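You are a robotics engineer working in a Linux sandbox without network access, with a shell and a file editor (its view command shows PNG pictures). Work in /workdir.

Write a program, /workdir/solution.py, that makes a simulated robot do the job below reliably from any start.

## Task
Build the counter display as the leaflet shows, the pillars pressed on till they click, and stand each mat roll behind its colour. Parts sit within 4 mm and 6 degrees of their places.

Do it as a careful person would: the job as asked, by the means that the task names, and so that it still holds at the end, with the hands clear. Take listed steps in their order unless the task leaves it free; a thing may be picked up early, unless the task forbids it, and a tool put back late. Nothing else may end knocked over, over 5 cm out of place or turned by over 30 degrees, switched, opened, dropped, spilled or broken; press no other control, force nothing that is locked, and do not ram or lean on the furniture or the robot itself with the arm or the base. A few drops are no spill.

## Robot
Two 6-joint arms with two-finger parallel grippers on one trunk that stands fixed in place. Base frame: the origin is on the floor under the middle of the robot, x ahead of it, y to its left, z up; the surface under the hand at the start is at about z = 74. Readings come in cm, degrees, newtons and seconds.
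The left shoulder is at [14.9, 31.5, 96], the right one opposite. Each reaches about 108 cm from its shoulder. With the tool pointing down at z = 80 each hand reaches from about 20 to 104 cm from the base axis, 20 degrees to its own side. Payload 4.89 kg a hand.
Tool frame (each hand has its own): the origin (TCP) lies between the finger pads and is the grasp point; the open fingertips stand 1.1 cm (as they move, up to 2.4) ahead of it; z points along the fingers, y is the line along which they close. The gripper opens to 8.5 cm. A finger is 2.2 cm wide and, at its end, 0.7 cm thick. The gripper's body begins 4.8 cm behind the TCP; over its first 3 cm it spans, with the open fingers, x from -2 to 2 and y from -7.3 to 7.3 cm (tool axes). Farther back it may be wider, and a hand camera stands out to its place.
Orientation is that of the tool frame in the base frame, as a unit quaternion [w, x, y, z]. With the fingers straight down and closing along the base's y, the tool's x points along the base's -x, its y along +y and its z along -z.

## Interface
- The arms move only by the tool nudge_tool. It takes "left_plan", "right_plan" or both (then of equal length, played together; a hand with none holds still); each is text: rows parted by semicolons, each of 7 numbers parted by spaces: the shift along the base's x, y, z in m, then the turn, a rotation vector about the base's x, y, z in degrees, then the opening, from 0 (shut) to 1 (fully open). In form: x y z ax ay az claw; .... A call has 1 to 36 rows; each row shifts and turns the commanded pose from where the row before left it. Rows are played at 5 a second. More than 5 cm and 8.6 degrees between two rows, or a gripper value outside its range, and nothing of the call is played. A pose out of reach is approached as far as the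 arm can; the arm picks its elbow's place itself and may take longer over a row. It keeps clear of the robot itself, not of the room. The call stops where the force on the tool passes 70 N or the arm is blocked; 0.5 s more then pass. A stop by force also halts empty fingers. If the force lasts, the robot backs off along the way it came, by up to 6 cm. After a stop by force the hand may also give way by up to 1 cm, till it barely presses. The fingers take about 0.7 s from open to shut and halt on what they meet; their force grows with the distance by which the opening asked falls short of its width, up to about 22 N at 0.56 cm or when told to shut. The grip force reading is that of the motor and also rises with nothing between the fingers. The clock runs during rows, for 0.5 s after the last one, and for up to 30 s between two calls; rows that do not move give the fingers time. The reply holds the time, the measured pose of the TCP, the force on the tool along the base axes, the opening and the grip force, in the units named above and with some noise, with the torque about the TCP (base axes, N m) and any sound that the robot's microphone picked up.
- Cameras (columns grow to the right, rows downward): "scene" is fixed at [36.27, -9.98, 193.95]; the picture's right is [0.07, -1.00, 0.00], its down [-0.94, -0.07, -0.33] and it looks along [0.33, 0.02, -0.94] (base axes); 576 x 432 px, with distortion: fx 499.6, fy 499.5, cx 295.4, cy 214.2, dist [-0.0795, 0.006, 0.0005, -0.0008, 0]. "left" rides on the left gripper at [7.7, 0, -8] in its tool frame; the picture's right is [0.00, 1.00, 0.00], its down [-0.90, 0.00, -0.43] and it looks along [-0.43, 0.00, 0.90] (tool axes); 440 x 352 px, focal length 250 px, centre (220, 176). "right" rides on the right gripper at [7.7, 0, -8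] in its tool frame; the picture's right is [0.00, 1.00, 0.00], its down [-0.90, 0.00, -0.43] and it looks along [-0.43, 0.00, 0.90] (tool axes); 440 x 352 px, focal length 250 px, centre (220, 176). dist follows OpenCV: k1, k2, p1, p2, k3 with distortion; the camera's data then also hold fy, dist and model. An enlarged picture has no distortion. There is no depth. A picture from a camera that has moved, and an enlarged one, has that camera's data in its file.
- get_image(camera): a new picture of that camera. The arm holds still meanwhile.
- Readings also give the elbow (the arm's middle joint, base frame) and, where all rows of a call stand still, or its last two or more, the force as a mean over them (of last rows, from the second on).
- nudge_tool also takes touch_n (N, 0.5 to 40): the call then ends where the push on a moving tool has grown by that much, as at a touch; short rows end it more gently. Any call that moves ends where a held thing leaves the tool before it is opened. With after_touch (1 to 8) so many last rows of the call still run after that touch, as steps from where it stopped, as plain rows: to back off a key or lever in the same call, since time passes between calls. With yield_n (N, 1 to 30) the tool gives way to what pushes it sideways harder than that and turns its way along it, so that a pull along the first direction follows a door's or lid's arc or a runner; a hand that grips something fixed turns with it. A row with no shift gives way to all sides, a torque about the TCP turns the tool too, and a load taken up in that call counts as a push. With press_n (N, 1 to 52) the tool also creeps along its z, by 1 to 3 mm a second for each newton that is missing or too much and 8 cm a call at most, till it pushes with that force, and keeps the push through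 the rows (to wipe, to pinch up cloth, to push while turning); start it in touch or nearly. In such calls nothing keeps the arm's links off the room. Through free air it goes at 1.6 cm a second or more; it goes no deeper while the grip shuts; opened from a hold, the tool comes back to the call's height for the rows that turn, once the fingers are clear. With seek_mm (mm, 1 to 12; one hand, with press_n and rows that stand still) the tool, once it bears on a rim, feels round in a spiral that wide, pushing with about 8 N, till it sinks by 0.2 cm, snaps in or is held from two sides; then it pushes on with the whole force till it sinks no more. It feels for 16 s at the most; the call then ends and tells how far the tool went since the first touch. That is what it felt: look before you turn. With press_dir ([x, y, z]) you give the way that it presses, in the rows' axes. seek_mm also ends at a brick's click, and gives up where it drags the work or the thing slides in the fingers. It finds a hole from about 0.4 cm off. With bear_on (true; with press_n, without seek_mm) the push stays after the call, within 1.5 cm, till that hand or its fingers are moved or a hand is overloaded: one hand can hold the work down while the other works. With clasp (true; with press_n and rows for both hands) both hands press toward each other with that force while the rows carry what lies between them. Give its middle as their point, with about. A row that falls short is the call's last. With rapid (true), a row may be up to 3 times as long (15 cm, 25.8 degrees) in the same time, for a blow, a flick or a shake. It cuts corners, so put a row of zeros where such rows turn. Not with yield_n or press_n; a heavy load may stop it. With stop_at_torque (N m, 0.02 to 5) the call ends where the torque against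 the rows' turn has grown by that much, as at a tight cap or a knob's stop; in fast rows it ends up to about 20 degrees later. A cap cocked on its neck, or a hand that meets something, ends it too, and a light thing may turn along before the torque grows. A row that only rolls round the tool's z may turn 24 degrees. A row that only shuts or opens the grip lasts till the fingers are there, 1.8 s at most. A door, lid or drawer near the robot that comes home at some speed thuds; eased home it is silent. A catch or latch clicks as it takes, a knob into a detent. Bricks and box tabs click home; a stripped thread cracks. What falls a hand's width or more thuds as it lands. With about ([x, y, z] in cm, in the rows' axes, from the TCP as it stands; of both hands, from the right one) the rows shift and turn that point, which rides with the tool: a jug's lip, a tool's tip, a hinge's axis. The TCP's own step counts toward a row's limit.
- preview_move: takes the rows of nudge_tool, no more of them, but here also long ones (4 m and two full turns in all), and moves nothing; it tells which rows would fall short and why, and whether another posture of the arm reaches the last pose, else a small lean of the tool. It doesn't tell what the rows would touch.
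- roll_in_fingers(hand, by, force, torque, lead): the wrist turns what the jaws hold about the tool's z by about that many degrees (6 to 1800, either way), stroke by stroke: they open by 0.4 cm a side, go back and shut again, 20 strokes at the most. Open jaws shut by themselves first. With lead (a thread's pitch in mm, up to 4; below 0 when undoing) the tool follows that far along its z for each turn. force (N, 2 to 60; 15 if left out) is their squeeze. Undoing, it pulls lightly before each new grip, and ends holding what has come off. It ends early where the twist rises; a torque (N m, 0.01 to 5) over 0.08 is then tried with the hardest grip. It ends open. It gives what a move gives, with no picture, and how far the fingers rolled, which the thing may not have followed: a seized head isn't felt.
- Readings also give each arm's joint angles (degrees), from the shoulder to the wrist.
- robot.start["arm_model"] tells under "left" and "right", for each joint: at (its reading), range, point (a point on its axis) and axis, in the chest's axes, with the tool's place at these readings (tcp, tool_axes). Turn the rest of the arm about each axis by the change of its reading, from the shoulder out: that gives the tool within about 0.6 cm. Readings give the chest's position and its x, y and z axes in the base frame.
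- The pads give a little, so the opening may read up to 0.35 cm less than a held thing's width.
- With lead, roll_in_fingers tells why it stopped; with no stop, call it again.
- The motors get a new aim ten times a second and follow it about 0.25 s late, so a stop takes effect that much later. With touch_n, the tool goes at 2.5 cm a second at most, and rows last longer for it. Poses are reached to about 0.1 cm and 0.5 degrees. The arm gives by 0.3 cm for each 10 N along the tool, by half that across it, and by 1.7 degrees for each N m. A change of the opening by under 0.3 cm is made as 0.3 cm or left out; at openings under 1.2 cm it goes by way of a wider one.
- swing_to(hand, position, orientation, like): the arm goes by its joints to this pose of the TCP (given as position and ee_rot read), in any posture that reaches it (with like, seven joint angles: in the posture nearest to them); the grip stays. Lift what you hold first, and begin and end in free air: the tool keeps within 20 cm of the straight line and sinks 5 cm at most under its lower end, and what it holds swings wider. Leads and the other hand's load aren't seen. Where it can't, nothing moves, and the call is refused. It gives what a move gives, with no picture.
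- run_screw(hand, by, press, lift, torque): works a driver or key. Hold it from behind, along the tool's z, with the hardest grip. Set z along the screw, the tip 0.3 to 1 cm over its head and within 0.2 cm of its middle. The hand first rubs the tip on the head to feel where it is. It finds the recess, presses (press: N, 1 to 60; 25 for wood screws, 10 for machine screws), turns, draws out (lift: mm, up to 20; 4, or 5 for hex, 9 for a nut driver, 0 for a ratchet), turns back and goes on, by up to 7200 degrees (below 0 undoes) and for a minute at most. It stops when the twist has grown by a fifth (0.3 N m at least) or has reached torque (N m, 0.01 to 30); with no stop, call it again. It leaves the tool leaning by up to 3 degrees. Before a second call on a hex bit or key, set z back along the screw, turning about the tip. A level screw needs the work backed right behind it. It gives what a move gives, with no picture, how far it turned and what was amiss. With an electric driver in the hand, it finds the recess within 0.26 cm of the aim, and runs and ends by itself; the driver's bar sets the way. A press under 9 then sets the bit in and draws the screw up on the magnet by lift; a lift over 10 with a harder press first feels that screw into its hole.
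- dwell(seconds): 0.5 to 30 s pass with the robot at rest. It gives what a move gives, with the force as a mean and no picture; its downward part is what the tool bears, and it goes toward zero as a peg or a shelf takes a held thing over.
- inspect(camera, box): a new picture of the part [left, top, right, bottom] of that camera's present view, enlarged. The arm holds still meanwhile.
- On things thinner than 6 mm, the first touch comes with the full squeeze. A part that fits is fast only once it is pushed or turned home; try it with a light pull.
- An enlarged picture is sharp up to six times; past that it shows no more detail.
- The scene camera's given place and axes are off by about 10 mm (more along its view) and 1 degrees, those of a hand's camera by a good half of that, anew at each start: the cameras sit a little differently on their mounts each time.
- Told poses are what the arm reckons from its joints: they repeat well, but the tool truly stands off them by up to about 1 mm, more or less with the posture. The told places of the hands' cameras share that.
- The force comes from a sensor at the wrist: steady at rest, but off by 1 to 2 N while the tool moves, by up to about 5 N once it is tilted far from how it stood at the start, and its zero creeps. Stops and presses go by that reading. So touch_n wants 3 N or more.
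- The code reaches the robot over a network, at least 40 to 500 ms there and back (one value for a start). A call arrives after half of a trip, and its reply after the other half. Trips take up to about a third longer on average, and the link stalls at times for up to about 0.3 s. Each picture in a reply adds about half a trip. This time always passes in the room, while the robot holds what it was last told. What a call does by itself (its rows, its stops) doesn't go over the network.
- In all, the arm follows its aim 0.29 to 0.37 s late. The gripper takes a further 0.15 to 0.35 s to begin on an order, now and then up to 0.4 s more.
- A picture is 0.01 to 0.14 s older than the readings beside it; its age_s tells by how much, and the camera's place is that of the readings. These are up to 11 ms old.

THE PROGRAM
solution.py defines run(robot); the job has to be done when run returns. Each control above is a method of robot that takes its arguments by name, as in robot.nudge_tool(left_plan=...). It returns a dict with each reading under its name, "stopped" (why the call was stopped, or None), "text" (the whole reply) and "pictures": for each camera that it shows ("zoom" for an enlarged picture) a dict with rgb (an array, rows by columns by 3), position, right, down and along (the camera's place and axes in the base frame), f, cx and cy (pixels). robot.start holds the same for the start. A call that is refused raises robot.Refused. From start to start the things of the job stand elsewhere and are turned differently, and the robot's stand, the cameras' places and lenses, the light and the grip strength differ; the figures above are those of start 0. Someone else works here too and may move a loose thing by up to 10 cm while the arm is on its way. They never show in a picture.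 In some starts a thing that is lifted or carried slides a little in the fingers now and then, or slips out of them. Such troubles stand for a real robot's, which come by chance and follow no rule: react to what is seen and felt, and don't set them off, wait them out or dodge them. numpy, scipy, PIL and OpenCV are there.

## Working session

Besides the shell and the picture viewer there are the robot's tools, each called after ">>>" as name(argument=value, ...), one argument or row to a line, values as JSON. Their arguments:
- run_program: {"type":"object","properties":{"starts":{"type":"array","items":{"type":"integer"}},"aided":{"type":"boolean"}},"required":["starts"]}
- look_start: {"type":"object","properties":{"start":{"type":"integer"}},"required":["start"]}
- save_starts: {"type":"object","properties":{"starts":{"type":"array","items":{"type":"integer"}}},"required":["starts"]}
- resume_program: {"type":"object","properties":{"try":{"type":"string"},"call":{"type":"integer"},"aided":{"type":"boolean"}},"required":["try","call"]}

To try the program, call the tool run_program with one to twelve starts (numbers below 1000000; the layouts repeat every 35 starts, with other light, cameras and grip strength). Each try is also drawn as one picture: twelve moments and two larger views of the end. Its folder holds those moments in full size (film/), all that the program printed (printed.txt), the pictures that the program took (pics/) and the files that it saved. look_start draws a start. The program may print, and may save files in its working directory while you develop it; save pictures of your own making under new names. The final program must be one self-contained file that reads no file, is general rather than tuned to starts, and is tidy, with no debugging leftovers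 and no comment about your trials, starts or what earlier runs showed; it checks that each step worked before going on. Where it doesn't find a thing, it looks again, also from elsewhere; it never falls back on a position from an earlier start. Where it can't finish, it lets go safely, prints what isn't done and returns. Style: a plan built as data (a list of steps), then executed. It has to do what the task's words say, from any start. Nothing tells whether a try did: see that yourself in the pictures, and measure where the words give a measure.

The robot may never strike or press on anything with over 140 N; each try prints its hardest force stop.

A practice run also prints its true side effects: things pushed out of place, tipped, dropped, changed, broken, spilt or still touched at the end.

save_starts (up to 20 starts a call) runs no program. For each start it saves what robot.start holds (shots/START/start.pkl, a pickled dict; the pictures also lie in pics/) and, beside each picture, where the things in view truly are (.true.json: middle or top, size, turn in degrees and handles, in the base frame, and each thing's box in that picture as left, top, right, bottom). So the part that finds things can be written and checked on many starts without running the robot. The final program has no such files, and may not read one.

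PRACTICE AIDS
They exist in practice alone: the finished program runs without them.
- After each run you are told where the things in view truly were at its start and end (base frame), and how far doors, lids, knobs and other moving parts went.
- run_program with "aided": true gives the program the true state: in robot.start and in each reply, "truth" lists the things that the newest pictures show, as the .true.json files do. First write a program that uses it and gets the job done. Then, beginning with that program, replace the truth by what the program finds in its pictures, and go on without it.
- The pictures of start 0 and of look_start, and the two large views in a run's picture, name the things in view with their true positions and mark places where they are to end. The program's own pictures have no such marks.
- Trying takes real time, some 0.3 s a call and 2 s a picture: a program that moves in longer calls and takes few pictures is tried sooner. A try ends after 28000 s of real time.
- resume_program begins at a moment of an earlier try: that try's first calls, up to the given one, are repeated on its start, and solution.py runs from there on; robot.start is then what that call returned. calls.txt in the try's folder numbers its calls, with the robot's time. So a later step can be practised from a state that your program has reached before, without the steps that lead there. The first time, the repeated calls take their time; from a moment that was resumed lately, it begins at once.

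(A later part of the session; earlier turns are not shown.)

```bash
cd /workdir && ls && wc -l src/*.py wrap.py && cat src/p1_geometry.py src/p2_things.py
```

```text
__pycache__
cal0.py
cal1.py
cal2.py
cal3.py
col0.py
col1.py
dev.py
e1.py
e2.py
e3.py
e4.py
e5.py
fit0.py
lay.py
lib0.py
mk.sh
mkdev.sh
mont.py
ov0.py
pics
runs
sheet.py
shots
show.py
sm.py
solution.py
src
start0
t1.py
t10.py
t11.py
t12.py
t13.py
t14.py
t15.py
t16.py
t17.py
t18.py
t19.py
t2.py
t20.py
t21.py
t22.py
t23.py
t24.py
t3.py
t4.py
t5.py
t6.py
t7.py
t8.py
t9.py
tab.py
truth.py
v
wrap.py
x0.npy
  157 src/p1_geometry.py
  124 src/p2_things.py
  366 src/p3_vision.py
  330 src/p4_motion.py
  218 src/p5_cell.py
  427 src/p6_job.py
   89 wrap.py
 1711 total
"""Builds the counter display: pillars, deck, mat rolls, header card.

Lengths are in cm, angles in degrees, poses are 4 x 4 matrices in the base frame.
"""
from dataclasses import dataclass, replace
from itertools import product

import cv2
import numpy as np
from scipy.spatial.distance import cdist
from scipy.spatial.transform import Rotation


class Trouble(Exception):
    """Something did not go as planned; the step looks again and tries anew."""


# ---------------------------------------------------------------- poses

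def shift(x=0.0, y=0.0, z=0.0):
    pose = np.eye(4)
    pose[:3, 3] = x, y, z
    return pose


def turn(x=0.0, y=0.0, z=0.0):
    pose = np.eye(4)
    pose[:3, :3] = cv2.Rodrigues(np.radians([float(x), float(y), float(z)]))[0]
    return pose


def offset(six):
    return shift(*six[:3]) @ turn(*six[3:])


def apply(pose, points):
    return np.asarray(points, float) @ pose[:3, :3].T + pose[:3, 3]


def placed(pose, position):
    pose = pose.copy()
    pose[:3, 3] = position
    return pose


def turn_between(a, b):
    return Rotation.from_matrix(b[:3, :3] @ a[:3, :3].T).as_rotvec(degrees=True)


def distance(a, b):
    return np.linalg.norm(a[:3, 3] - b[:3, 3])


def yaw_of(pose):
    return np.degrees(np.arctan2(pose[1, 0], pose[0, 0]))


def straight(a, b, step=2.0, sweep=6.0):
    """The poses after a, up to b, on the straight way."""
    way, angle = b[:3, 3] - a[:3, 3], turn_between(a, b)
    count = int(max(1, np.ceil(np.linalg.norm(way) / step), np.ceil(np.linalg.norm(angle) / sweep)))
    return [placed(turn(*angle * k / count) @ a, a[:3, 3] + way * k / count)
            for k in range(1, count + 1)]


inv = np.linalg.inv
UP = np.array([0.0, 0.0, 1.0])
DOWN = turn(y=180)


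def pointing(heading, tilt, roll=0.0):
    """The tool with its fingers down, leaning by tilt towards heading."""
    return turn(z=heading) @ turn(y=-tilt) @ DOWN @ turn(z=roll)


# ---------------------------------------------------------------- the robot's shape

SHOULDER = np.array([6.0, -42.0, 96.0])
UPPER_ARM, FOREARM, WRIST_SIDE, WRIST_LINK, HAND_LENGTH = 42.5, 39.2, 13.4, 10.0, 24.2
JOINT_LOW = np.array([-150.0, -80.0, 9.0, -60.0, 14.0, -171.0])
JOINT_HIGH = np.array([150.0, 108.0, 155.0, 265.0, 166.0, 171.0])
MIRROR = {"right": np.eye(4), "left": np.diag([1.0, -1.0, 1.0, 1.0])}
FULL_GAP = 8.5
CAMERA = shift(7.7, 0, -8) @ turn(y=-25.47) @ turn(z=90)


def solve_arm(side, tools):
    """Joint angles (NaN where out of reach) and the elbow and wrist points for tool poses."""
    mirror = MIRROR[side]
    tools = mirror @ np.reshape(tools, (-1, 4, 4)) @ mirror
    x, z = tools[:, :3, 0], tools[:, :3, 2]
    wrist = tools[:, :3, 3] - HAND_LENGTH * z - SHOULDER
    radius = np.hypot(wrist[:, 0], wrist[:, 1])
    heading = np.arctan2(wrist[:, 1], wrist[:, 0]) - np.arcsin(np.minimum(WRIST_SIDE / radius, 1))
    ahead = np.column_stack([np.cos(heading), np.sin(heading), 0 * heading])
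    inward = np.cross(UP, ahead)
    pitch = np.arctan2((z * ahead).sum(1), -z[:, 2])
    link = np.cos(pitch)[:, None] * ahead + np.sin(pitch)[:, None] * UP
    knuckle = wrist - WRIST_LINK * link
    out, up = (knuckle * ahead).sum(1), knuckle[:, 2]
    cosine = (out ** 2 + up ** 2 - UPPER_ARM ** 2 - FOREARM ** 2) / (2 * UPPER_ARM * FOREARM)
    bend = np.arccos(np.clip(cosine, -1, 1))
    lift = np.arctan2(out, up) - np.arctan2(FOREARM * np.sin(bend), UPPER_ARM + FOREARM * np.cos(bend))
    swing = np.arccos(np.clip((z * inward).sum(1), -1, 1))
    roll = np.arctan2(-(np.cross(link, x) * z).sum(1), -(link * x).sum(1))
    joints = np.degrees(np.column_stack([heading, lift, bend, pitch + lift + bend, swing, roll]))
    joints[((joints < JOINT_LOW) | (joints > JOINT_HIGH)).any(1)] = np.nan
    elbow = UPPER_ARM * (np.sin(lift)[:, None] * ahead + np.cos(lift)[:, None] * UP)
    points = np.stack([elbow, knuckle - WRIST_SIDE * inward, knuckle, wrist], 1) + SHOULDER
    return joints, points @ mirror[:3, :3]


def tool_at(side, joints):
    heading, lift, bend, wrist, swing, roll = joints
    tool = (shift(*SHOULDER) @ turn(z=heading) @ turn(y=lift) @ shift(z=UPPER_ARM)
            @ turn(y=bend) @ shift(0, WRIST_SIDE, FOREARM) @ turn(y=-wrist) @ shift(WRIST_LINK)
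            @ turn(x=90 - swing) @ DOWN @ turn(z=roll) @ shift(z=HAND_LENGTH))
    return MIRROR[side] @ tool @ MIRROR[side]


def reachable(side, tools):
    return np.isfinite(solve_arm(side, tools)[0][:, 0])


def fingertip(gap):
    """How far the fingertips stand ahead of the TCP."""
    return np.sqrt(5.72 ** 2 - (gap / 2 - 0.6) ** 2) - 3.29


def hand_balls(gap):
    """The hand as balls (x, y, z, radius) in the tool frame."""
    tip, pad = fingertip(gap), gap / 2
    finger = [(x, pad + y, tip, 0.0) for x in (-1.1, 0, 1.1) for y in (0, 0.7)]
    finger += [(x, pad + 0.65, tip - back, 0.65) for x in (-0.5, 0.5) for back in (1.0, 1.9, 2.8, 3.7)]
    joint = np.array([pad + 2.1, tip - 4.9])
    elbow = np.array([5.3 + 0.15 * gap, -6.2 - 0.25 * gap])
    links = [(pad + 1.0, tip - 4.5), joint, (2 * joint + elbow) / 3, (joint + 2 * elbow) / 3, elbow]
    finger += [(x, y, z, 1.0) for x in (-0.9, 0.9) for y, z in links]
    finger += [(0, 1.2, -6.7, 1.9), (0, 2.6, -8.8, 1.9), (-4.2, 0.7, -9.3, 1.5)]
    body = [(2.7 * np.cos(a), 2.7 * np.sin(a), -11.3, 1.3) for a in np.arange(8) * np.pi / 4]
    body += [(0, 0, z, 4.1) for z in (-14.0, -17.0, -20.5, -24.0, -26.5)]
    body += [(8.1, 0, -9.9, 2.1), (5.2, 0, -11.4, 1.0)]
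    finger = np.array(finger, float)
    return np.vstack([finger, finger * [1, -1, 1, 1], body])


def arm_balls(side, tools, carried):
    """Centres (one set for each pose) and radii of the balls that cover arm, hand and load."""
    tools = np.reshape(tools, (-1, 4, 4))
    elbow, first, second, third = solve_arm(side, tools)[1].transpose(1, 0, 2)
    links = [elbow + (first - elbow) * k for k in np.linspace(0.2, 1.0, 8)]
    links += [first + (second - first) * k for k in (-0.15, 0.35, 0.7, 1.0)]
    links += [second + (third - second) * k for k in (-0.25, 0.5)]
    hand = carried[:, :3] @ tools[:, :3, :3].transpose(0, 2, 1) + tools[:, None, :3, 3]
    return (np.concatenate([hand, np.stack(links, 1)], 1),
            np.r_[carried[:, 3], np.full(len(links), 4.8)])



# ---------------------------------------------------------------- the things

TABLE_TOP = 74.0
TABLE, FLOOR, WHITE, DARK, WOOD, RED, PINK, PURPLE = (1 << bit for bit in range(8))


@dataclass
class Solid:
    """A box, or a rod along z. Where it has colours, its outline is looked for in pictures."""
    pose: np.ndarray
    half: np.ndarray
    colours: int
    is_rod: bool = False
    taper: float = 1.0

    def corners(self):
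        x, y, z = self.half
        if self.is_rod:
            rim = circle(32) * self.half
        else:
            rim = np.array([(x, y, 0), (-x, y, 0), (-x, -y, 0), (x, -y, 0)])
        return apply(self.pose, np.vstack([rim - z * UP, self.taper * rim + z * UP]))

    def gap(self, points):
        """The signed distance of points from the surface."""
        local = np.abs((points - self.pose[:3, 3]) @ self.pose[:3, :3])
        if self.is_rod:
            local[..., 0], local[..., 1] = np.hypot(local[..., 0], local[..., 1]), 0
        over = local - self.half
        return np.linalg.norm(np.maximum(over, 0), axis=-1) + np.minimum(over.max(-1), 0)

    def entry(self, eye, points, margin):
        """Where the rays from the eye (0) through points (1) enter; infinite where they miss."""
        size = np.maximum(self.half + margin, 1e-4)
        start = (eye - self.pose[:3, 3]) @ self.pose[:3, :3] / size
        way = (points - eye) @ self.pose[:3, :3] / size + 1e-9
        planes = np.stack([(sign - start) / way for sign in (-1, 1)])
        near, far = planes.min(0).max(1), planes.max(0).min(1)
        if self.is_rod:
            square = (way[:, :2] ** 2).sum(1)
            closest = -(way[:, :2] @ start[:2]) / square
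            miss = ((start[:2] + closest[:, None] * way[:, :2]) ** 2).sum(1)
            chord = np.sqrt(np.maximum(1 - miss, 0) / square)
            near, far = np.maximum(near, closest - chord), np.minimum(far, closest + chord)
        return np.where((near < far) & (far > 0), near, np.inf)

    def balls(self):
        radius = self.half.min()
        axes = [np.linspace(-h, h, int(np.ceil(h)) + 1) for h in self.half - radius]
        centres = apply(self.pose, np.stack(np.meshgrid(*axes), -1).reshape(-1, 3))
        return np.column_stack([centres, np.full(len(centres), radius)])


def circle(count):
    angles = np.arange(count) * 2 * np.pi / count
    return np.column_stack([np.cos(angles), np.sin(angles), 0 * angles])


def block(length, width, low, high, colours=0, y=0.0):
    return Solid(shift(0, y, (low + high) / 2), np.array([length, width, high - low]) / 2, colours)


def rod(radius, low, high, colours=0, x=0.0, y=0.0):
    half = np.array([radius, radius, (high - low) / 2])
    return Solid(shift(x, y, (low + high) / 2), half, colours, True)


def mat_roll(colour):
    """A mat roll: its ends and its label have its colour, the bands between them are white."""
    return [rod(1.6, 0, 15), rod(1.6, 0.15, 1.1, colour), rod(1.6, 1.1, 3.35, WHITE),
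            rod(1.6, 3.95, 11, colour), rod(1.6, 11.65, 13.9, WHITE), rod(1.6, 13.9, 14.85, colour)]


def leaf(side, colours=0):
    """One of the two boards of the leaflet's stand."""
    return Solid(shift(0, 4.75 * side, 13.25) @ turn(x=20 * side), np.array([21, 0.15, 14.1]), colours)


# Each thing's origin is the middle of its underside; its front is towards -y.
STUDS = [(x, y) for x in (-10.4, 10.4) for y in (-5.7, 5.7)]
COLUMNS = {"red roll": -5.8, "pink roll": 0.0, "purple roll": 5.8}
ROWS = (-4.2, 1.6)
RECESSES = [(x, y) for x in COLUMNS.values() for y in ROWS]
SLOT = 5.7
SHAPES = {
    "base": [block(24, 15, 0, 2), block(24, 15, 1.99, 2, WHITE)] + [rod(0.4, 2, 3, 0, *at) for at in STUDS],
    "pillar": [rod(0.98, 0, 6, DARK), rod(0.49, 6, 6.8, DARK),
               replace(rod(0.49, 6.8, 7.1, DARK), taper=0.6)],
    "deck": [block(24, 15, 0, 0.6, WOOD), block(18.1, 1.5, 0.6, 2.6, WOOD, SLOT)],
    "card": [block(17, 0.4, 0, 15, WHITE | RED)] + [block(17, 0.02, 10.5, 15, RED, y) for y in (-0.2, 0.2)],
    "roll holder": [block(19, 12.8, 0, 3.2, WOOD)],
    "card holder": [block(20, 7, 0, 1.6), block(18.1, 1.5, 1.6, 3.4)],
    "table": [block(300, 300, -30, 0)],
    "unseen": [block(140, 70, 0, 17), block(140, 30, 0, 27, 0, 28)],
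    "leaflet": [leaf(-1, WHITE), leaf(1), block(41, 18.5, 0, 0.4)],
    **{kind: mat_roll(colour) for kind, colour in zip(COLUMNS, (RED, PINK, PURPLE))},
}
HOLES = {"deck": [rod(1.78, 0, 0.45, WOOD, *at) for at in RECESSES]}


@dataclass(eq=False)
class Thing:
    kind: str
    pose: np.ndarray
    squeeze: float = 1.0  # a roll gives between the fingers

    def solids(self, shapes=SHAPES):
        return [replace(solid, pose=self.pose @ solid.pose, half=solid.half * (1, self.squeeze, 1))
                for solid in shapes.get(self.kind, [])]

    def corners(self):
        return np.vstack([solid.corners() for solid in self.solids()])

    def middle(self):
        return self.solids()[0].pose[:3, 3]

    def gap(self, points):
        return np.min([solid.gap(points) for solid in self.solids()], axis=0)


THE_TABLE = Thing("table", shift(90, 0, TABLE_TOP))
UNSEEN = Thing("unseen", shift(90, 0, TABLE_TOP) @ turn(z=-90))  # where things may stand before a look
```

```bash
cd /workdir && cat src/p3_vision.py
```

```text
# ---------------------------------------------------------------- pictures

TABLE_COLOUR = np.array([120, 150, 180], np.float32)
HUES = [(TABLE, -0.22, 0.18), (FLOOR, -0.27, -0.21), (WHITE, 0.02, -0.03), (WOOD, 0.22, -0.32),
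        (RED, 1.0, -0.08), (PINK, 0.45, 0.13), (PURPLE, 0.4, 0.45), (PURPLE, 0.8, 0.7)]


def white_balance(colour, usual):
    """The gains that give the table its known colour; the usual ones where it hardly shows."""
    red, green, blue = colour.transpose(2, 0, 1)
    table = (blue > 1.2 * red) & (blue > 1.07 * green) & (green > 1.06 * red) & (blue > 80)
    return TABLE_COLOUR / np.median(colour[table], axis=0) if table.mean() > 0.15 else usual


def colour_labels(colour):
    red, green, blue = np.log(colour + 6).transpose(2, 0, 1)
    misfit = [(red - green - a) ** 2 + (blue - green - b) ** 2 for _, a, b in HUES]
    labels = np.array([hue[0] for hue in HUES], np.uint8)[np.argmin(misfit, axis=0)]
    light, blueness = colour.mean(2), blue - red
    labels[(labels == WHITE) & (blueness > 0.08) & (light < 215)] = TABLE
    labels[(labels & (WHITE | TABLE) > 0) & (light < 112 - 115 * blueness.clip(0, 0.5))] = DARK
    return labels


class Picture:
    """A hand camera's picture: its colours, their labels and the camera's pose."""

    def __init__(self, shot, pose, gains):
        self.pose, self.focal = pose, shot["f"]
        self.centre = np.array([shot["cx"], shot["cy"]]) - 0.5
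        self.size = np.array(shot["rgb"].shape[1::-1])
        colour = cv2.GaussianBlur(np.float32(shot["rgb"]), (0, 0), 0.7)
        self.gains = white_balance(colour, gains)
        self.colour = colour * self.gains
        self.labels = colour_labels(self.colour)

    def project(self, points):
        local = (points - self.pose[:3, 3]) @ self.pose[:3, :3]
        depth = np.maximum(local[..., 2], 0.5)
        return self.focal * local[..., :2] / depth[..., None] + self.centre, depth

    def ahead(self, solid):
        """The corners of that part of a solid which lies ahead of the camera."""
        corners = solid.corners()
        depth = (corners - self.pose[:3, 3]) @ self.pose[:3, 2] - 2
        front = depth > 0
        share = depth[front, None] / (depth[front, None] - depth[~front])
        cuts = corners[front, None] + share[..., None] * (corners[~front] - corners[front, None])
        return np.vstack([corners[front], cuts.reshape(-1, 3)])

    def read(self, image, pixels, mode=cv2.INTER_NEAREST):
        return cv2.remap(image, np.float32(pixels), None, mode, borderValue=0)

    def blot(self, balls, margin):
        """Takes the labels off what these balls cover."""
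        centres = apply(inv(self.pose), balls[:, :3])
        ahead = (centres[:, 2] > 0) & (np.linalg.norm(centres, axis=1) > balls[:, 3] + 3)
        centres, radii = centres[ahead], balls[ahead, 3] + margin
        columns, rows = np.meshgrid(*(np.arange(1.5, length, 4) for length in self.size))
        rays = np.dstack([columns - self.centre[0], rows - self.centre[1], 0 * rows + self.focal])
        along = rays / np.linalg.norm(rays, axis=2, keepdims=True) @ centres.T
        covered = np.uint8(((centres ** 2).sum(1) - along ** 2 < radii ** 2).any(2))
        self.labels[cv2.resize(covered, self.size.tolist(), interpolation=cv2.INTER_NEAREST) > 0] = 0

    def labels_without(self, solids):
        labels = self.labels.copy()
        for corners in map(self.ahead, solids):
            if len(corners):
                hull = cv2.convexHull(np.int32(self.project(corners)[0] + 0.5))
                cv2.fillConvexPoly(labels, hull, 0)
                cv2.polylines(labels, [hull], True, 0, 3)
        return labels


# ---------------------------------------------------------------- searching the table

CELL = 0.5
GRID = np.stack(np.meshgrid(np.arange(48, 135, CELL), np.arange(-66, 66, CELL), indexing="ij"), -1)


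def at_height(flat, height):
    return np.concatenate([flat, np.full(flat.shape[:-1] + (1,), TABLE_TOP + height)], -1)


def evidence(pictures, known, height, colours):
    """For each place at this height, how many pictures show: anything, these colours, others."""
    masks = [solid for thing in known for solid in thing.solids()
             if (solid.colours or WHITE | DARK | TABLE) & colours or solid.corners()[:, 2].max() > TABLE_TOP + height + 1]
    points = at_height(GRID, height)
    labels = np.stack([p.read(p.labels_without(masks), p.project(points)[0]) for p in pictures])
    shown = (labels > 0, labels & colours > 0, (labels > 0) & (labels & (colours | FLOOR) == 0))
    return [np.float32(count.sum(0)) for count in shown]


def mean_over(region, counts):
    return cv2.filter2D(counts, -1, np.float32(region / region.sum()), borderType=cv2.BORDER_CONSTANT)


def table_share(pictures, known, width):
    """For each place, how much of a square this wide around it shows the bare table."""
    seen, table, _ = evidence(pictures, known, 0.0, TABLE)
    square = np.ones((int(width / CELL) | 1,) * 2)
    return mean_over(square, table / np.maximum(seen, 1)) / (mean_over(square, seen.clip(0, 1)) + 0.1)


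def search(pictures, known, kind, rest, layers, yaws):
    """The likeliest places for a thing that rests so: its sections filled, their surroundings not."""
    reach = int((np.linalg.norm(Thing(kind, rest).corners()[:, :2], axis=1).max() + 2) / CELL)
    steps = np.arange(-reach, reach + 1) * CELL
    window = np.stack(np.meshgrid(steps, steps, indexing="ij"), -1)
    counts = [evidence(pictures, known, *layer) for layer in layers]
    on_table = table_share(pictures, known, 12 + 2 * reach * CELL) > 0.12
    totals = []
    for yaw in yaws:
        thing, total = Thing(kind, shift(z=TABLE_TOP) @ turn(z=yaw) @ rest), 0
        for (height, _), (seen, alike, other) in zip(layers, counts):
            points = at_height(window, height)
            gap = thing.gap(points)
            for hole in thing.solids(HOLES):
                off_centre = np.linalg.norm((points - hole.pose[:3, 3])[..., :2], axis=-1)
                gap = np.maximum(gap, hole.half[0] - off_centre)
            inside, around = gap < 0.1, (gap > 0.4) & (gap < 1.4)
            filled = mean_over(inside, alike) / (mean_over(inside, seen) + 0.4)
            clear = (mean_over(around, other) + 0.1) / (mean_over(around, seen) + 0.2)
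            total = total + on_table * filled * clear / len(layers)
        totals.append(total)
    best, turns = np.max(totals, axis=0), np.argmax(totals, axis=0)
    for _ in range(4):
        cell = np.unravel_index(best.argmax(), best.shape)
        pose = shift(*GRID[cell], TABLE_TOP) @ turn(z=yaws[turns[cell]]) @ rest
        yield best[cell], Thing(kind, pose)
        best = best * (np.linalg.norm(GRID - GRID[cell], axis=-1) > reach * CELL)


# ---------------------------------------------------------------- fitting outlines

def outline(picture, solid):
    """Points on a solid's outline and the outward directions there in the picture."""
    corners, eye = picture.ahead(solid), apply(inv(solid.pose), picture.pose[:3, 3])
    edge_on = abs(eye[solid.half.argmin()]) < 0.2 * np.linalg.norm(eye)
    if not len(corners) or (edge_on and solid.half.min() < 0.25 and not solid.is_rod):
        return np.zeros((0, 3)), np.zeros((0, 2))
    pixels = picture.project(corners)[0]
    first = cv2.convexHull(np.float32(pixels), returnPoints=False)[:, 0]
    second = np.roll(first, -1)
    sides = pixels[second] - pixels[first]
    lengths = np.hypot(*sides.T) + 1e-9
    normals = sides[:, ::-1] * [1, -1] / lengths[:, None]
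    lengths = np.minimum(lengths, 900)
    ends = np.cumsum(lengths)
    along = np.linspace(0, ends[-1], int(max(ends[-1] / 6, 20)), endpoint=False)
    side = np.searchsorted(ends, along)
    left = ((ends[side] - along) / lengths[side])[:, None]
    return corners[first[side]] * left + corners[second[side]] * (1 - left), normals[side]


def hole_outline(picture, hole):
    """Points on the rim of what shows through a hole, and the directions into it."""
    corners = hole.corners()
    rims = picture.project(corners)[0].reshape(2, -1, 2)
    tangents = (np.roll(rims, -1, 1) - np.roll(rims, 1, 1)).reshape(-1, 2)
    normals = tangents[:, ::-1] * [1, -1] / (np.hypot(*tangents.T)[:, None] + 1e-9)
    normals *= np.sign((normals * (rims.mean(1, keepdims=True) - rims).reshape(-1, 2)).sum(1))[:, None]
    eye, local = apply(inv(hole.pose), picture.pose[:3, 3]), apply(inv(hole.pose), corners)
    opposite = local + (eye - local) * (2 * local[:, 2:] / (local[:, 2:] - eye[2]))
    shows = np.hypot(*opposite[:, :2].T) < hole.half[0]
    return corners[shows], normals[shows]


def expected_edges(picture, thing, scene):
    """The points of a thing's outline that should show: point, direction and inner colours."""
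    eye, parts = picture.pose[:3, 3], []
    own = thing.solids()
    around = [solid for other in scene if other is not thing for solid in other.solids()]
    rims = [(s, s, *outline(picture, s)) for s in own if s.colours]
    rims += [(own[0], hole, *hole_outline(picture, hole)) for hole in thing.solids(HOLES)]
    for owner, rim, points, normals in rims:
        pixels = picture.project(points)[0]
        inside = ((pixels > 3) & (pixels < picture.size - 4)).all(1)
        parts += [np.column_stack([points, normals, np.full((len(points), 2), [
            rim.colours, next(k for k, s in enumerate(own) if s is owner)])])[inside]]
    edges = np.vstack(parts)
    edges = edges[::len(edges) // 400 + 1]
    points, normals, colours, owners = edges[:, :3], edges[:, 3:5], np.uint8(edges[:, 5]), edges[:, 6]
    pixels, depth = picture.project(points)
    beside = points + (normals @ picture.pose[:3, :2].T) * (3 * depth / picture.focal)[:, None]
    solids = own + around
    others = owners != np.arange(len(solids))[:, None]
    margins = [-0.06] * len(own) + [0.1] * len(around)
    hidden = np.array([s.entry(eye, points, m) for s, m in zip(solids, margins)]) < 1 - 0.3 / depth
    behind = np.where(others, [s.entry(eye, beside, 0 if s.colours else -0.03) for s in solids], np.inf)
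    backdrop = np.array([s.colours for s in solids])[behind.argmin(0)] * np.isfinite(behind.min(0))
    shows = ~(hidden & others).any(0) & ((backdrop == 0) | (colours & backdrop != backdrop))
    return points[shows], normals[shows], colours[shows]


def measure_edges(picture, points, normals, colours, span):
    """How many pixels outward of each point its edge lies: NaN if none, nothing if unseen."""
    pixels, depth = picture.project(points)
    reach = np.maximum(span * picture.focal / depth, 2.0)
    steps = np.arange(-int(2 * reach.max()) - 6, int(2 * reach.max()) + 7) / 2
    lines = pixels[:, None] + steps[:, None] * normals[:, None]
    across = (normals[:, ::-1] * [1, -1])[:, None]
    profile = sum(picture.read(picture.colour, lines + k * across, cv2.INTER_LINEAR) for k in (-1, 0, 1))
    labels = picture.read(picture.labels, lines)
    change = (profile[:, 6:-4] - profile[:, 4:-6]) / 3
    tint = profile[:, :-10] / (np.linalg.norm(profile[:, :-10], axis=2, keepdims=True) + 1)
    slope = np.linalg.norm(change - 0.78 * tint * (change * tint).sum(2, keepdims=True), axis=2)
    inner, outer = labels[:, :-10], labels[:, 10:]
    steps = steps[5:-5]
    step_out = (inner & colours[:, None] > 0) & (outer & colours[:, None] == 0) & (outer > 0)
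    # The pillars mirror their surroundings and the base's sides are white too: there the shade tells.
    light = np.log(profile[..., 2] + 1)
    drop = (light[:, :-10] - light[:, 10:]) * (outer > 0)
    dimmed = (np.maximum.accumulate(light, 1) - light)[:, :-10] > 0.12
    dark, white = colours[:, None] == DARK, colours[:, None] == WHITE
    step_out |= dark & (inner & (DARK | TABLE | WHITE) > 0) & (drop < -0.14)
    step_out |= white & (inner == WHITE) & (drop > 0.08)
    step_out &= ~(white & dimmed)
    peak = (slope >= np.roll(slope, 1, 1)) & (slope >= np.roll(slope, -1, 1)) & (slope > 3)
    merit = np.sqrt(slope) * step_out * peak * np.maximum(1 - (steps / reach[:, None]) ** 2, 0)
    best, row = merit.argmax(1).clip(1, len(steps) - 2), np.arange(len(points))
    before, top, after = (slope[row, best + k] for k in (-1, 0, 1))
    offsets = steps[best] + 0.25 * (before - after) / np.minimum(before - 2 * top + after, -1e-6)
    middle = len(steps) // 2
    seen = (inner[:, middle] > 0) & (outer[:, middle] > 0)
    return np.where(merit[row, best] > 0, offsets, np.nan), seen


class Freedom:
    """One unknown motion that things or cameras share, each about its own pivot."""

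    def __init__(self, movers, spread, pivots=None):
        self.movers, self.spread = movers, np.array(spread, float)
        pivots = pivots or [mover.pose for mover in movers]
        self.pivots = [inv(mover.pose) @ pivot for mover, pivot in zip(movers, pivots)]
        self.amount = np.zeros(6)

    def effect(self, mover, points, pulls):
        if mover not in self.movers:
            return np.zeros((len(points), 6))
        frame = mover.pose @ self.pivots[self.movers.index(mover)]
        twist = np.radians(np.cross(points - frame[:3, 3], pulls))
        return np.hstack([pulls @ frame[:3, :3], twist @ frame[:3, :3]]) * self.spread

    def move(self, amount):
        self.amount += amount
        for mover, pivot in zip(self.movers, self.pivots):
            mover.pose = mover.pose @ pivot @ offset(amount * self.spread) @ inv(pivot)


def sliding(things, spread=2.0, lift=0.0):
    """The freedom of things that may shift and turn together on the table."""
    pivot = shift(*things[0].middle())
    return Freedom(things, [spread, spread, lift, 0, 0, 8 * spread], [pivot] * len(things))


def fit(pictures, things, freedoms, scene, spans):
    """Moves things and cameras within their freedoms till the outlines lie on the edges seen."""
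    for span in spans:
        effects, errors, weights = [np.zeros((0, 6 * len(freedoms)))], [np.zeros(0)], [np.zeros(0)]
        for picture, thing in product(pictures, things):
            points, normals, colours = expected_edges(picture, thing, scene)
            if len(points) < 5:
                continue
            offsets = measure_edges(picture, points, normals, colours, span)[0]
            found = np.isfinite(offsets)
            points, normals, offsets = points[found], normals[found], offsets[found]
            pixels, depth = picture.project(points)
            slant = -((pixels - picture.centre) * normals).sum(1) / picture.focal
            pulls = np.column_stack([normals, slant]) @ picture.pose[:3, :3].T
            noise = np.hypot(0.4 * depth / picture.focal, max(0.015, (span - 0.2) / 4))
            effect = np.hstack([f.effect(thing, points, pulls) - f.effect(picture, points, pulls)
                                for f in freedoms])
            effects.append(effect / noise[:, None])
            errors.append(offsets * depth / picture.focal / noise)
            weights.append(np.full(len(points), min(1, 30 / (len(points) + 1))))
        effect, error, weight = np.vstack(effects), np.concatenate(errors), np.concatenate(weights)
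        moved = np.concatenate([f.amount for f in freedoms])
        step = np.zeros(len(moved))
        for tolerance in (8, 4, 2, 1.5, 1.5):
            trusted = effect.T * weight / (1 + ((error - effect @ step) / tolerance) ** 2) ** 2
            step = np.linalg.solve(trusted @ effect + np.eye(len(step)), trusted @ error - moved)
        for freedom, amount in zip(freedoms, step.reshape(-1, 6)):
            freedom.move(amount)


def support(pictures, things, scene, span=0.15):
    """The share of the things' outlines that is seen where it is expected."""
    found = expected = 0
    for picture, thing in product(pictures, things):
        points, normals, colours = expected_edges(picture, thing, scene)
        if len(points):
            offsets, seen = measure_edges(picture, points, normals, colours, span)
            found, expected = found + np.isfinite(offsets[seen]).sum(), expected + seen.sum()
    return found / (expected + 5)


# ---------------------------------------------------------------- finding things

ALL_ROUND, HALF_ROUND = np.arange(0, 360, 6), np.arange(0, 180, 6)
ROUGH, FINE = (1.2, 0.8, 0.5, 0.3), (0.5, 0.3, 0.2, 0.15)


def lying(radius, length):
    return shift(-length / 2, 0, radius) @ turn(y=90)


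# For each kind the ways it may rest: its pose, the sections that give it away, the turns to try.
RESTS = {
    "base": [(np.eye(4), [(1.8, WHITE)], HALF_ROUND)],
    "deck": [(np.eye(4), [(0.5, WOOD)], ALL_ROUND)],
    "roll holder": [(np.eye(4), [(3.0, WOOD)], HALF_ROUND)],
    "card": [(shift(z=1.6), [(13.1, RED), (16.1, RED)], np.arange(-180, 0, 4))],
    "leaflet": [(np.eye(4), [(0.3, WHITE | WOOD | PINK | RED)], np.arange(-126, -53, 4))],
    "pillar": [(np.eye(4), [(h, DARK) for h in (1.0, 3.0, 5.5)], [0]),
               (lying(1.0, 7.0), [(1.0, DARK)], np.arange(0, 360, 12))],
    **{kind: [(shift(z=0.6), [(15.4, colour)], [0]),
              (lying(1.6, 15.0), [(1.6, colour | WHITE)], np.arange(0, 180, 8))]
       for kind, colour in zip(COLUMNS, (RED, PINK, PURPLE))},
}


def reversed_rod(rod):
    """The same rod, turned end for end on the spot."""
    pivot = shift(*rod.middle())
    return Thing(rod.kind, pivot @ turn(z=180) @ inv(pivot) @ rod.pose)


def variants(thing):
    """The poses that a search does not tell apart."""
    if thing.kind == "leaflet":
        return [Thing(thing.kind, thing.pose @ shift(x)) for x in (0, -6, 6)]
    return [thing, reversed_rod(thing)] if thing.kind == "pillar" else [thing]


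def find(kind, pictures, known, rests=None):
    """The thing of this kind that the pictures show best besides the known ones, and how well."""
    best = (0, None)
    for rest in rests or RESTS[kind]:
        for score, thing in search(pictures, known, kind, *rest):
            if score < max(best[0], 0.15):
                break
            for guess in variants(thing):
                vague = (4, 3, 2) if kind == "leaflet" else ()
                fit(pictures, [guess], [sliding([guess], 4.0)], known, vague + ROUGH)
                merit = np.sqrt(score) * support(pictures, [guess], known, 0.2)
                best = max(best, (merit, guess), key=lambda pair: pair[0])
    return best


def face_front(base, pictures):
    """Turns the model of the base so that its recesses lie where their rims show."""
    rims = np.vstack([1.7 * circle(24) + (x, y, 1.9) for x, y in RECESSES])

    def brightness(pose):
        values = []
        for picture in pictures:
            pixels = picture.project(apply(pose, rims)[None])[0]
            light = picture.read(picture.colour, pixels, cv2.INTER_LINEAR).mean(2)
            values.append(light[picture.read(picture.labels, pixels) & (WHITE | DARK) > 0])
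        return np.concatenate(values).mean()

    base.pose = min(base.pose, base.pose @ turn(z=180), key=brightness)
```

```bash
cd /workdir && cat src/p4_motion.py
```

```text
# ---------------------------------------------------------------- the arms

def camera_pose(shot):
    pose = shift(*shot["position"])
    axes = np.column_stack([shot["right"], shot["down"], shot["along"]])
    pose[:3, :3] = Rotation.from_matrix(axes).as_matrix()
    return pose


class Arm:
    """One arm: its readings, its camera and what it holds."""

    def __init__(self, robot, side):
        self.robot, self.side = robot, side
        self.load, self.in_hand = None, None
        self.grip, self.origin = None, None  # which grip the load is held with, and where it was
        self.heard = ""
        self.mount, self.hand_margin = np.eye(4), 0.7
        self.gains = np.ones(3, np.float32)
        self.read(robot.start)
        self.opening = self.gap
        told_tool = camera_pose(robot.start["pictures"][side]) @ inv(CAMERA)
        self.camera_shift = shift(*self.tool[:3, 3] - told_tool[:3, 3])

    def read(self, reply):
        w, x, y, z = reply[self.side + "_ee_rot"]
        tool = shift(*reply[self.side + "_position"])
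        tool[:3, :3] = Rotation.from_quat([x, y, z, w]).as_matrix()
        self.set_tool(tool)
        self.gap = reply[self.side + "_finger_gap"]
        self.heard += str(reply.get("heard") or "")

    def call(self, control, **arguments):
        try:
            return getattr(self.robot, control)(**arguments)
        except self.robot.Refused as refusal:
            raise Trouble(f"refused: {refusal}") from None

    def set_tool(self, tool):
        self.tool = tool
        if self.load:
            self.load.pose = tool @ self.in_hand

    def hold(self, thing):
        self.load = thing
        self.in_hand = inv(self.tool) @ thing.pose if thing else None

    def holds(self, part):
        width = HANDLING[part.kind].width
        return 0.8 * width - 0.2 < self.gap < width + 0.4

    def check_load(self):
        if self.load and not self.holds(self.load):
            raise Trouble(f"the {self.load.kind} has slipped out of the fingers")

    def carried(self):
        """The balls of hand and load in the tool frame."""
        load = Thing(self.load.kind, self.in_hand).solids()[:2] if self.load else []
        return np.vstack([hand_balls(self.gap)] + [solid.balls() for solid in load])

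    def balls(self, tool=None):
        centres, radii = arm_balls(self.side, self.tool if tool is None else tool, self.carried())
        return np.nan_to_num(np.column_stack([centres[0], radii]))

    def play(self, poses, opening=None, **options):
        """Goes through these poses; tells whether the motion was stopped on the way."""
        self.opening = self.opening if opening is None else opening
        claw = min(self.opening / FULL_GAP, 1)
        rows = [" ".join(f"{value:.5f}" for value in (*(b - a)[:3, 3] / 100, *turn_between(a, b), claw))
                for a, b in zip([self.tool] + poses, poses)]
        for first in range(0, len(rows), 36):
            plan = {self.side + "_plan": "; ".join(rows[first:first + 36])}
            reply = self.call("nudge_tool", **plan, **options)
            self.read(reply)
            self.check_load()
            if reply["stopped"]:
                return True
        return False

    def go(self, goal, step=2.0):
        if self.play(straight(self.tool, goal, step) + [goal]):
            raise Trouble("the arm was stopped")

    def feel(self, goal, force, step=0.5):
        """Goes straight on till the goal or a touch; tells whether it touched."""
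        return self.play(straight(self.tool, goal, step), touch_n=force)

    def set_opening(self, opening):
        self.play([self.tool], opening)

    def picture(self, around=None):
        """A picture of the hand's camera, enlarged around these points if any are given."""
        if around is None:
            shot = self.call("get_image", camera=self.side)["pictures"][self.side]
        else:
            shot = self.call("inspect", camera=self.side, box=self.box_around(around))["pictures"]["zoom"]
        camera = self.camera_shift @ camera_pose(shot)
        self.set_tool(camera @ inv(CAMERA))
        picture = Picture(shot, camera @ self.mount, self.gains)
        hand = hand_balls(self.gap)
        picture.blot(np.column_stack([apply(self.tool, hand[:, :3]), hand[:, 3]]), self.hand_margin)
        self.gains = picture.gains
        return picture

    def box_around(self, points):
        whole = self.robot.start["pictures"][self.side]
        size = np.array(whole["rgb"].shape[1::-1])
        local = apply(inv(self.tool @ CAMERA @ self.mount), points)
        pixels = whole["f"] * local[:, :2] / np.maximum(local[:, 2:], 1) + (whole["cx"], whole["cy"])
        low, high = (pixels.min(0) - 12).clip(0, size), (pixels.max(0) + 12).clip(0, size)
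        extent = size * np.clip(((high - low) / size).max(), 0.2, 1)
        corner = ((low + high - extent) / 2).clip(0, size - extent)
        return [int(value) for value in (*corner, *(corner + extent))]


# ---------------------------------------------------------------- keeping clear

FAR = 4.0


def clearance(side, tools, carried, things, other_arm=None):
    """For each tool pose the least gap to the things and the other arm; -inf if out of reach."""
    tools = np.reshape(tools, (-1, 4, 4))
    gaps, within = np.full(len(tools), -np.inf), reachable(side, tools)
    if not within.any():
        return gaps
    centres, radii = arm_balls(side, tools[within], carried)
    radii = np.broadcast_to(radii, centres.shape[:2])
    least = np.full(radii.shape, FAR)
    for thing in things:
        corners = thing.corners()
        low, high = corners.min(0), corners.max(0)
        near = (np.abs(centres - (low + high) / 2) < (high - low) / 2 + radii[..., None] + FAR).all(-1)
        if near.any():
            least[near] = np.minimum(least[near], thing.gap(centres[near]) - radii[near])
    if other_arm is not None:
        apart = cdist(centres.reshape(-1, 3), other_arm[:, :3]) - other_arm[:, 3]
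        least = np.minimum(least, apart.min(1).reshape(least.shape) - radii - 2)
    gaps[within] = least.min(1)
    return gaps


def strain(side, tools):
    """A cost that grows as the joints near their limits."""
    joints = solve_arm(side, tools)[0]
    margin = np.minimum(joints - JOINT_LOW, JOINT_HIGH - joints)
    return np.nan_to_num((np.maximum(1 - margin / 20, 0) ** 2).sum(1), nan=np.inf)


def joint_way(side, start, goal):
    """The poses after start on the way by the joints, each within one row of the last."""
    first, last = solve_arm(side, [start, goal])[0]
    count = int(np.abs(last - first).max() / 8) + 1
    while True:
        way = [tool_at(side, first + (last - first) * k / count) for k in range(1, count)] + [goal]
        longest = max(max(distance(a, b) / 4.4, np.linalg.norm(turn_between(a, b)) / 8)
                      for a, b in zip([start] + way, way))
        if longest <= 1:
            return way
        count = int(count * longest) + 1


def route(side, start, goal, gaps):
    """A way of one row per pose from start to goal, judged by the function gaps."""
    shoulder, first = apply(MIRROR[side], SHOULDER), []

    def exits(end):
        inward = (shoulder - end[:3, 3]) * [1, 1, 0]
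        inward /= np.linalg.norm(inward)
        needed, found = min(gaps([end])[0] - 0.1, 1.0), []
        for up in (0, 3, 6, 10, 14, 19, 25, 32):
            for back in (0, 7, 16, 28):
                for early in (0, 0.5) if up and back else (0,):
                    corner, via = shift(z=up * early) @ end, shift(*up * UP + back * inward) @ end
                    way = straight(end, corner, 3) * bool(early) + straight(corner, via, 3)
                    room = gaps([via])[0]
                    if room > 2 and gaps(way).min() > needed:
                        found.append((up + 1.2 * back + 25 * (room < 2.8), way if up or back else []))
                        break
        return found

    if not reachable(side, start)[0]:
        near = [start @ offset(sign * size * row) for size in (1, 2.5, 4) for sign in (-1, 1)
                for row in np.diag([1, 1, 1, 2, 2, 2])]
        start = max(near, key=lambda tool: gaps([tool])[0])
        first = [start]
    if not reachable(side, [start, goal]).all():
        raise Trouble("the pose is out of reach")
    outs, ins = exits(start), exits(goal)
    pairs = sorted(((a + b, out, into) for a, out in outs for b, into in ins), key=lambda pair: pair[0])
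    for _, out, into in pairs:
        leave, arrive = ([start] + out)[-1], ([goal] + into)[-1]
        way = joint_way(side, leave, arrive)
        if gaps(way).min() > 2:
            return first + out + out[-1:] + way + ([goal] + into)[::-1]
    raise Trouble("no free way")


def viewpoints(side, point, away):
    """Tool poses whose camera sees this point, clear of the fingers, from so far away."""
    heading = np.degrees(np.arctan2(*(point - apply(MIRROR[side], SHOULDER))[1::-1]))
    turns = [pointing(heading + aside, tilt, roll) for tilt in (0, 15, 30, 45)
             for aside in ((-45, 0, 45) if tilt else (0,)) for roll in range(-180, 180, 20)]
    sight = apply(CAMERA, np.array([0, -0.14, 0.99]) * away)
    return np.array([placed(tool, point - tool[:3, :3] @ sight) for tool in turns])


# ---------------------------------------------------------------- choosing grips

APPROACH = 5.0


@dataclass
class Handling:
    """How a kind of part is gripped. A grip is a cost and the tool's pose on the part."""
    width: float
    opening: float
    twins: list
    grips: list


def grip(point, tilt, ahead, heading=0):
    """The tool, leaning by tilt, with this point of the part so far ahead of its TCP."""
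    return shift(*point) @ pointing(heading, tilt) @ shift(z=-ahead)


def tip_grip(height, tilt, radius):
    """A grip with the fingertips' corners only, as a rod that lies on the table needs it."""
    sine, cosine = np.sin(np.radians(abs(tilt))), np.cos(np.radians(tilt))
    return grip((0, 0, height), tilt, fingertip(2 * radius) - (radius - 0.17 - 1.1 * cosine) / sine)


def either_way(*tilts):
    return sorted({sign * tilt for tilt in tilts for sign in (1, -1)})


def blind(tilt):
    """The cost of a grip that puts the camera over a rod's top, from where it misses the seat."""
    return BLIND * (tilt < -10)


BLIND = 20
ABOUT_AXIS = [turn(z=angle) for angle in range(0, 360, 15)]
ROLL_HANDLING = Handling(
    3.2, 4.7, ABOUT_AXIS + [twin @ shift(z=15) @ turn(x=180) for twin in ABOUT_AXIS],
    [(abs(tilt - 20) / 10 + cost, grip((0, 0, height), tilt, ahead)) for tilt in (0, 10, 20, 30, 45)
     for cost, height, ahead in ((0, 13.0, 0.8), (0.4, 13.8, 1.3))]
    + [(5 + blind(tilt), tip_grip(11.5, tilt, 1.6)) for tilt in either_way(45, 60)])
HANDLING = {
    "pillar": Handling(
        2.0, 3.8, ABOUT_AXIS,
        [(abs(tilt - 10) / 30 + blind(tilt), grip((0, 0, 4.4), tilt, 0.7)) for tilt in either_way(0, 15, 30, 45)]
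        + [(2 + abs(tilt) / 40 + blind(tilt), tip_grip(4.2, tilt, 1.0)) for tilt in either_way(45, 55, 65)]),
    "deck": Handling(
        1.5, 3.6, [np.eye(4)],
        [(abs(tilt) / 25 + abs(x) / 3,
          grip((x, SLOT, 0.8 + 1.1 * np.sin(np.radians(abs(tilt)))), tilt, fingertip(1.5), heading))
         for x in either_way(0, 3) for tilt in either_way(0, 15, 30, 45) for heading in (0, 180)]),
    "card": Handling(
        0.4, 4.0, [np.eye(4), turn(z=180)],
        [(abs(tilt) / 40 + abs(x) / 6, grip((x, 0, 13.3), tilt, 0.9, heading))
         for x in either_way(0, 3.5, 6.5) for tilt in either_way(0, 20, 40, 55, 70) for heading in (0, 180)]),
    **dict.fromkeys(COLUMNS, ROLL_HANDLING),
}
SKEWS = either_way(0, 6, 12, 17, 22)


def rise_to_free(thing, things):
    """How far a thing must go straight up to be clear of the others."""
    balls = np.vstack([solid.balls() for solid in thing.solids()[:2]])
    for rise in np.arange(2, 20, 0.5):
        points = balls[:, :3] + rise * UP
        if min((other.gap(points) - balls[:, 3]).min() for other in things) > 0.9:
            break
    return rise


class Stance:
    """A part at a place, and what it costs to grip it or let it go there."""

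    def __init__(self, part, things, headroom=0.0, skews=(0,)):
        self.part, self.things, self.skews = part, things, skews
        self.handling = HANDLING[part.kind]
        self.rise = rise_to_free(part, things)
        self.lift = self.rise + headroom
        self.known = {}

    def best(self, side, number):
        """The cost and the tool's pose for one of the part's grips, in its best variant."""
        if (side, number) not in self.known:
            hold = self.handling.grips[number][1]
            square = [self.part.pose @ twin @ hold for twin in self.handling.twins]
            tools = np.array([placed(turn(z=skew) @ tool, tool[:3, 3]) for skew in self.skews for tool in square])
            costs = np.repeat(np.abs(self.skews) / 2.5, len(self.handling.twins)) + self.costs(side, tools)
            self.known[side, number] = costs.min(), tools[costs.argmin()]
        return self.known[side, number]

    def gripped(self, side, number):
        """The part's pose, turned into the twin on which this grip is best."""
        return self.best(side, number)[1] @ inv(self.handling.grips[number][1])

    def costs(self, side, tools):
        raised = shift(z=self.lift) @ tools
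        costs = 2 * strain(side, tools) + strain(side, raised) + np.where(tools[:, 2, 2] < -0.2, 0, np.inf)
        able = np.isfinite(costs)
        if able.any():
            hand = hand_balls(self.handling.opening)
            near = [tools[able] @ shift(z=-back) for back in (0, 1.5, 3, APPROACH)]
            above = [shift(z=self.lift * share) @ tools[able] for share in (0.3, 0.6, 1)]
            own = clearance(side, near, hand, [self.part, THE_TABLE]).reshape(4, -1).min(0)
            gaps = clearance(side, near + above, hand, self.things).reshape(7, -1).min(0)
            roll = solve_arm(side, tools[able])[0][:, 5]
            costs[able] += np.where((own > 0.15) & (gaps > 0.2), 3 * np.maximum(1 - gaps, 0) + np.abs(roll) / 400, np.inf)
        return costs


def choose_grip(source, target):
    """The cheapest way to carry a part with one grip: cost, side, grip number."""
    best = (np.inf, None, None)
    grips = source.handling.grips
    for number in np.argsort([cost for cost, _ in grips]):
        for side in MIRROR:
            cost = grips[number][0]
            for stance in (source, target):
                cost += stance.best(side, number)[0] if cost < best[0] else 0
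            if cost < best[0]:
                best = (cost, side, number)
    return best
```

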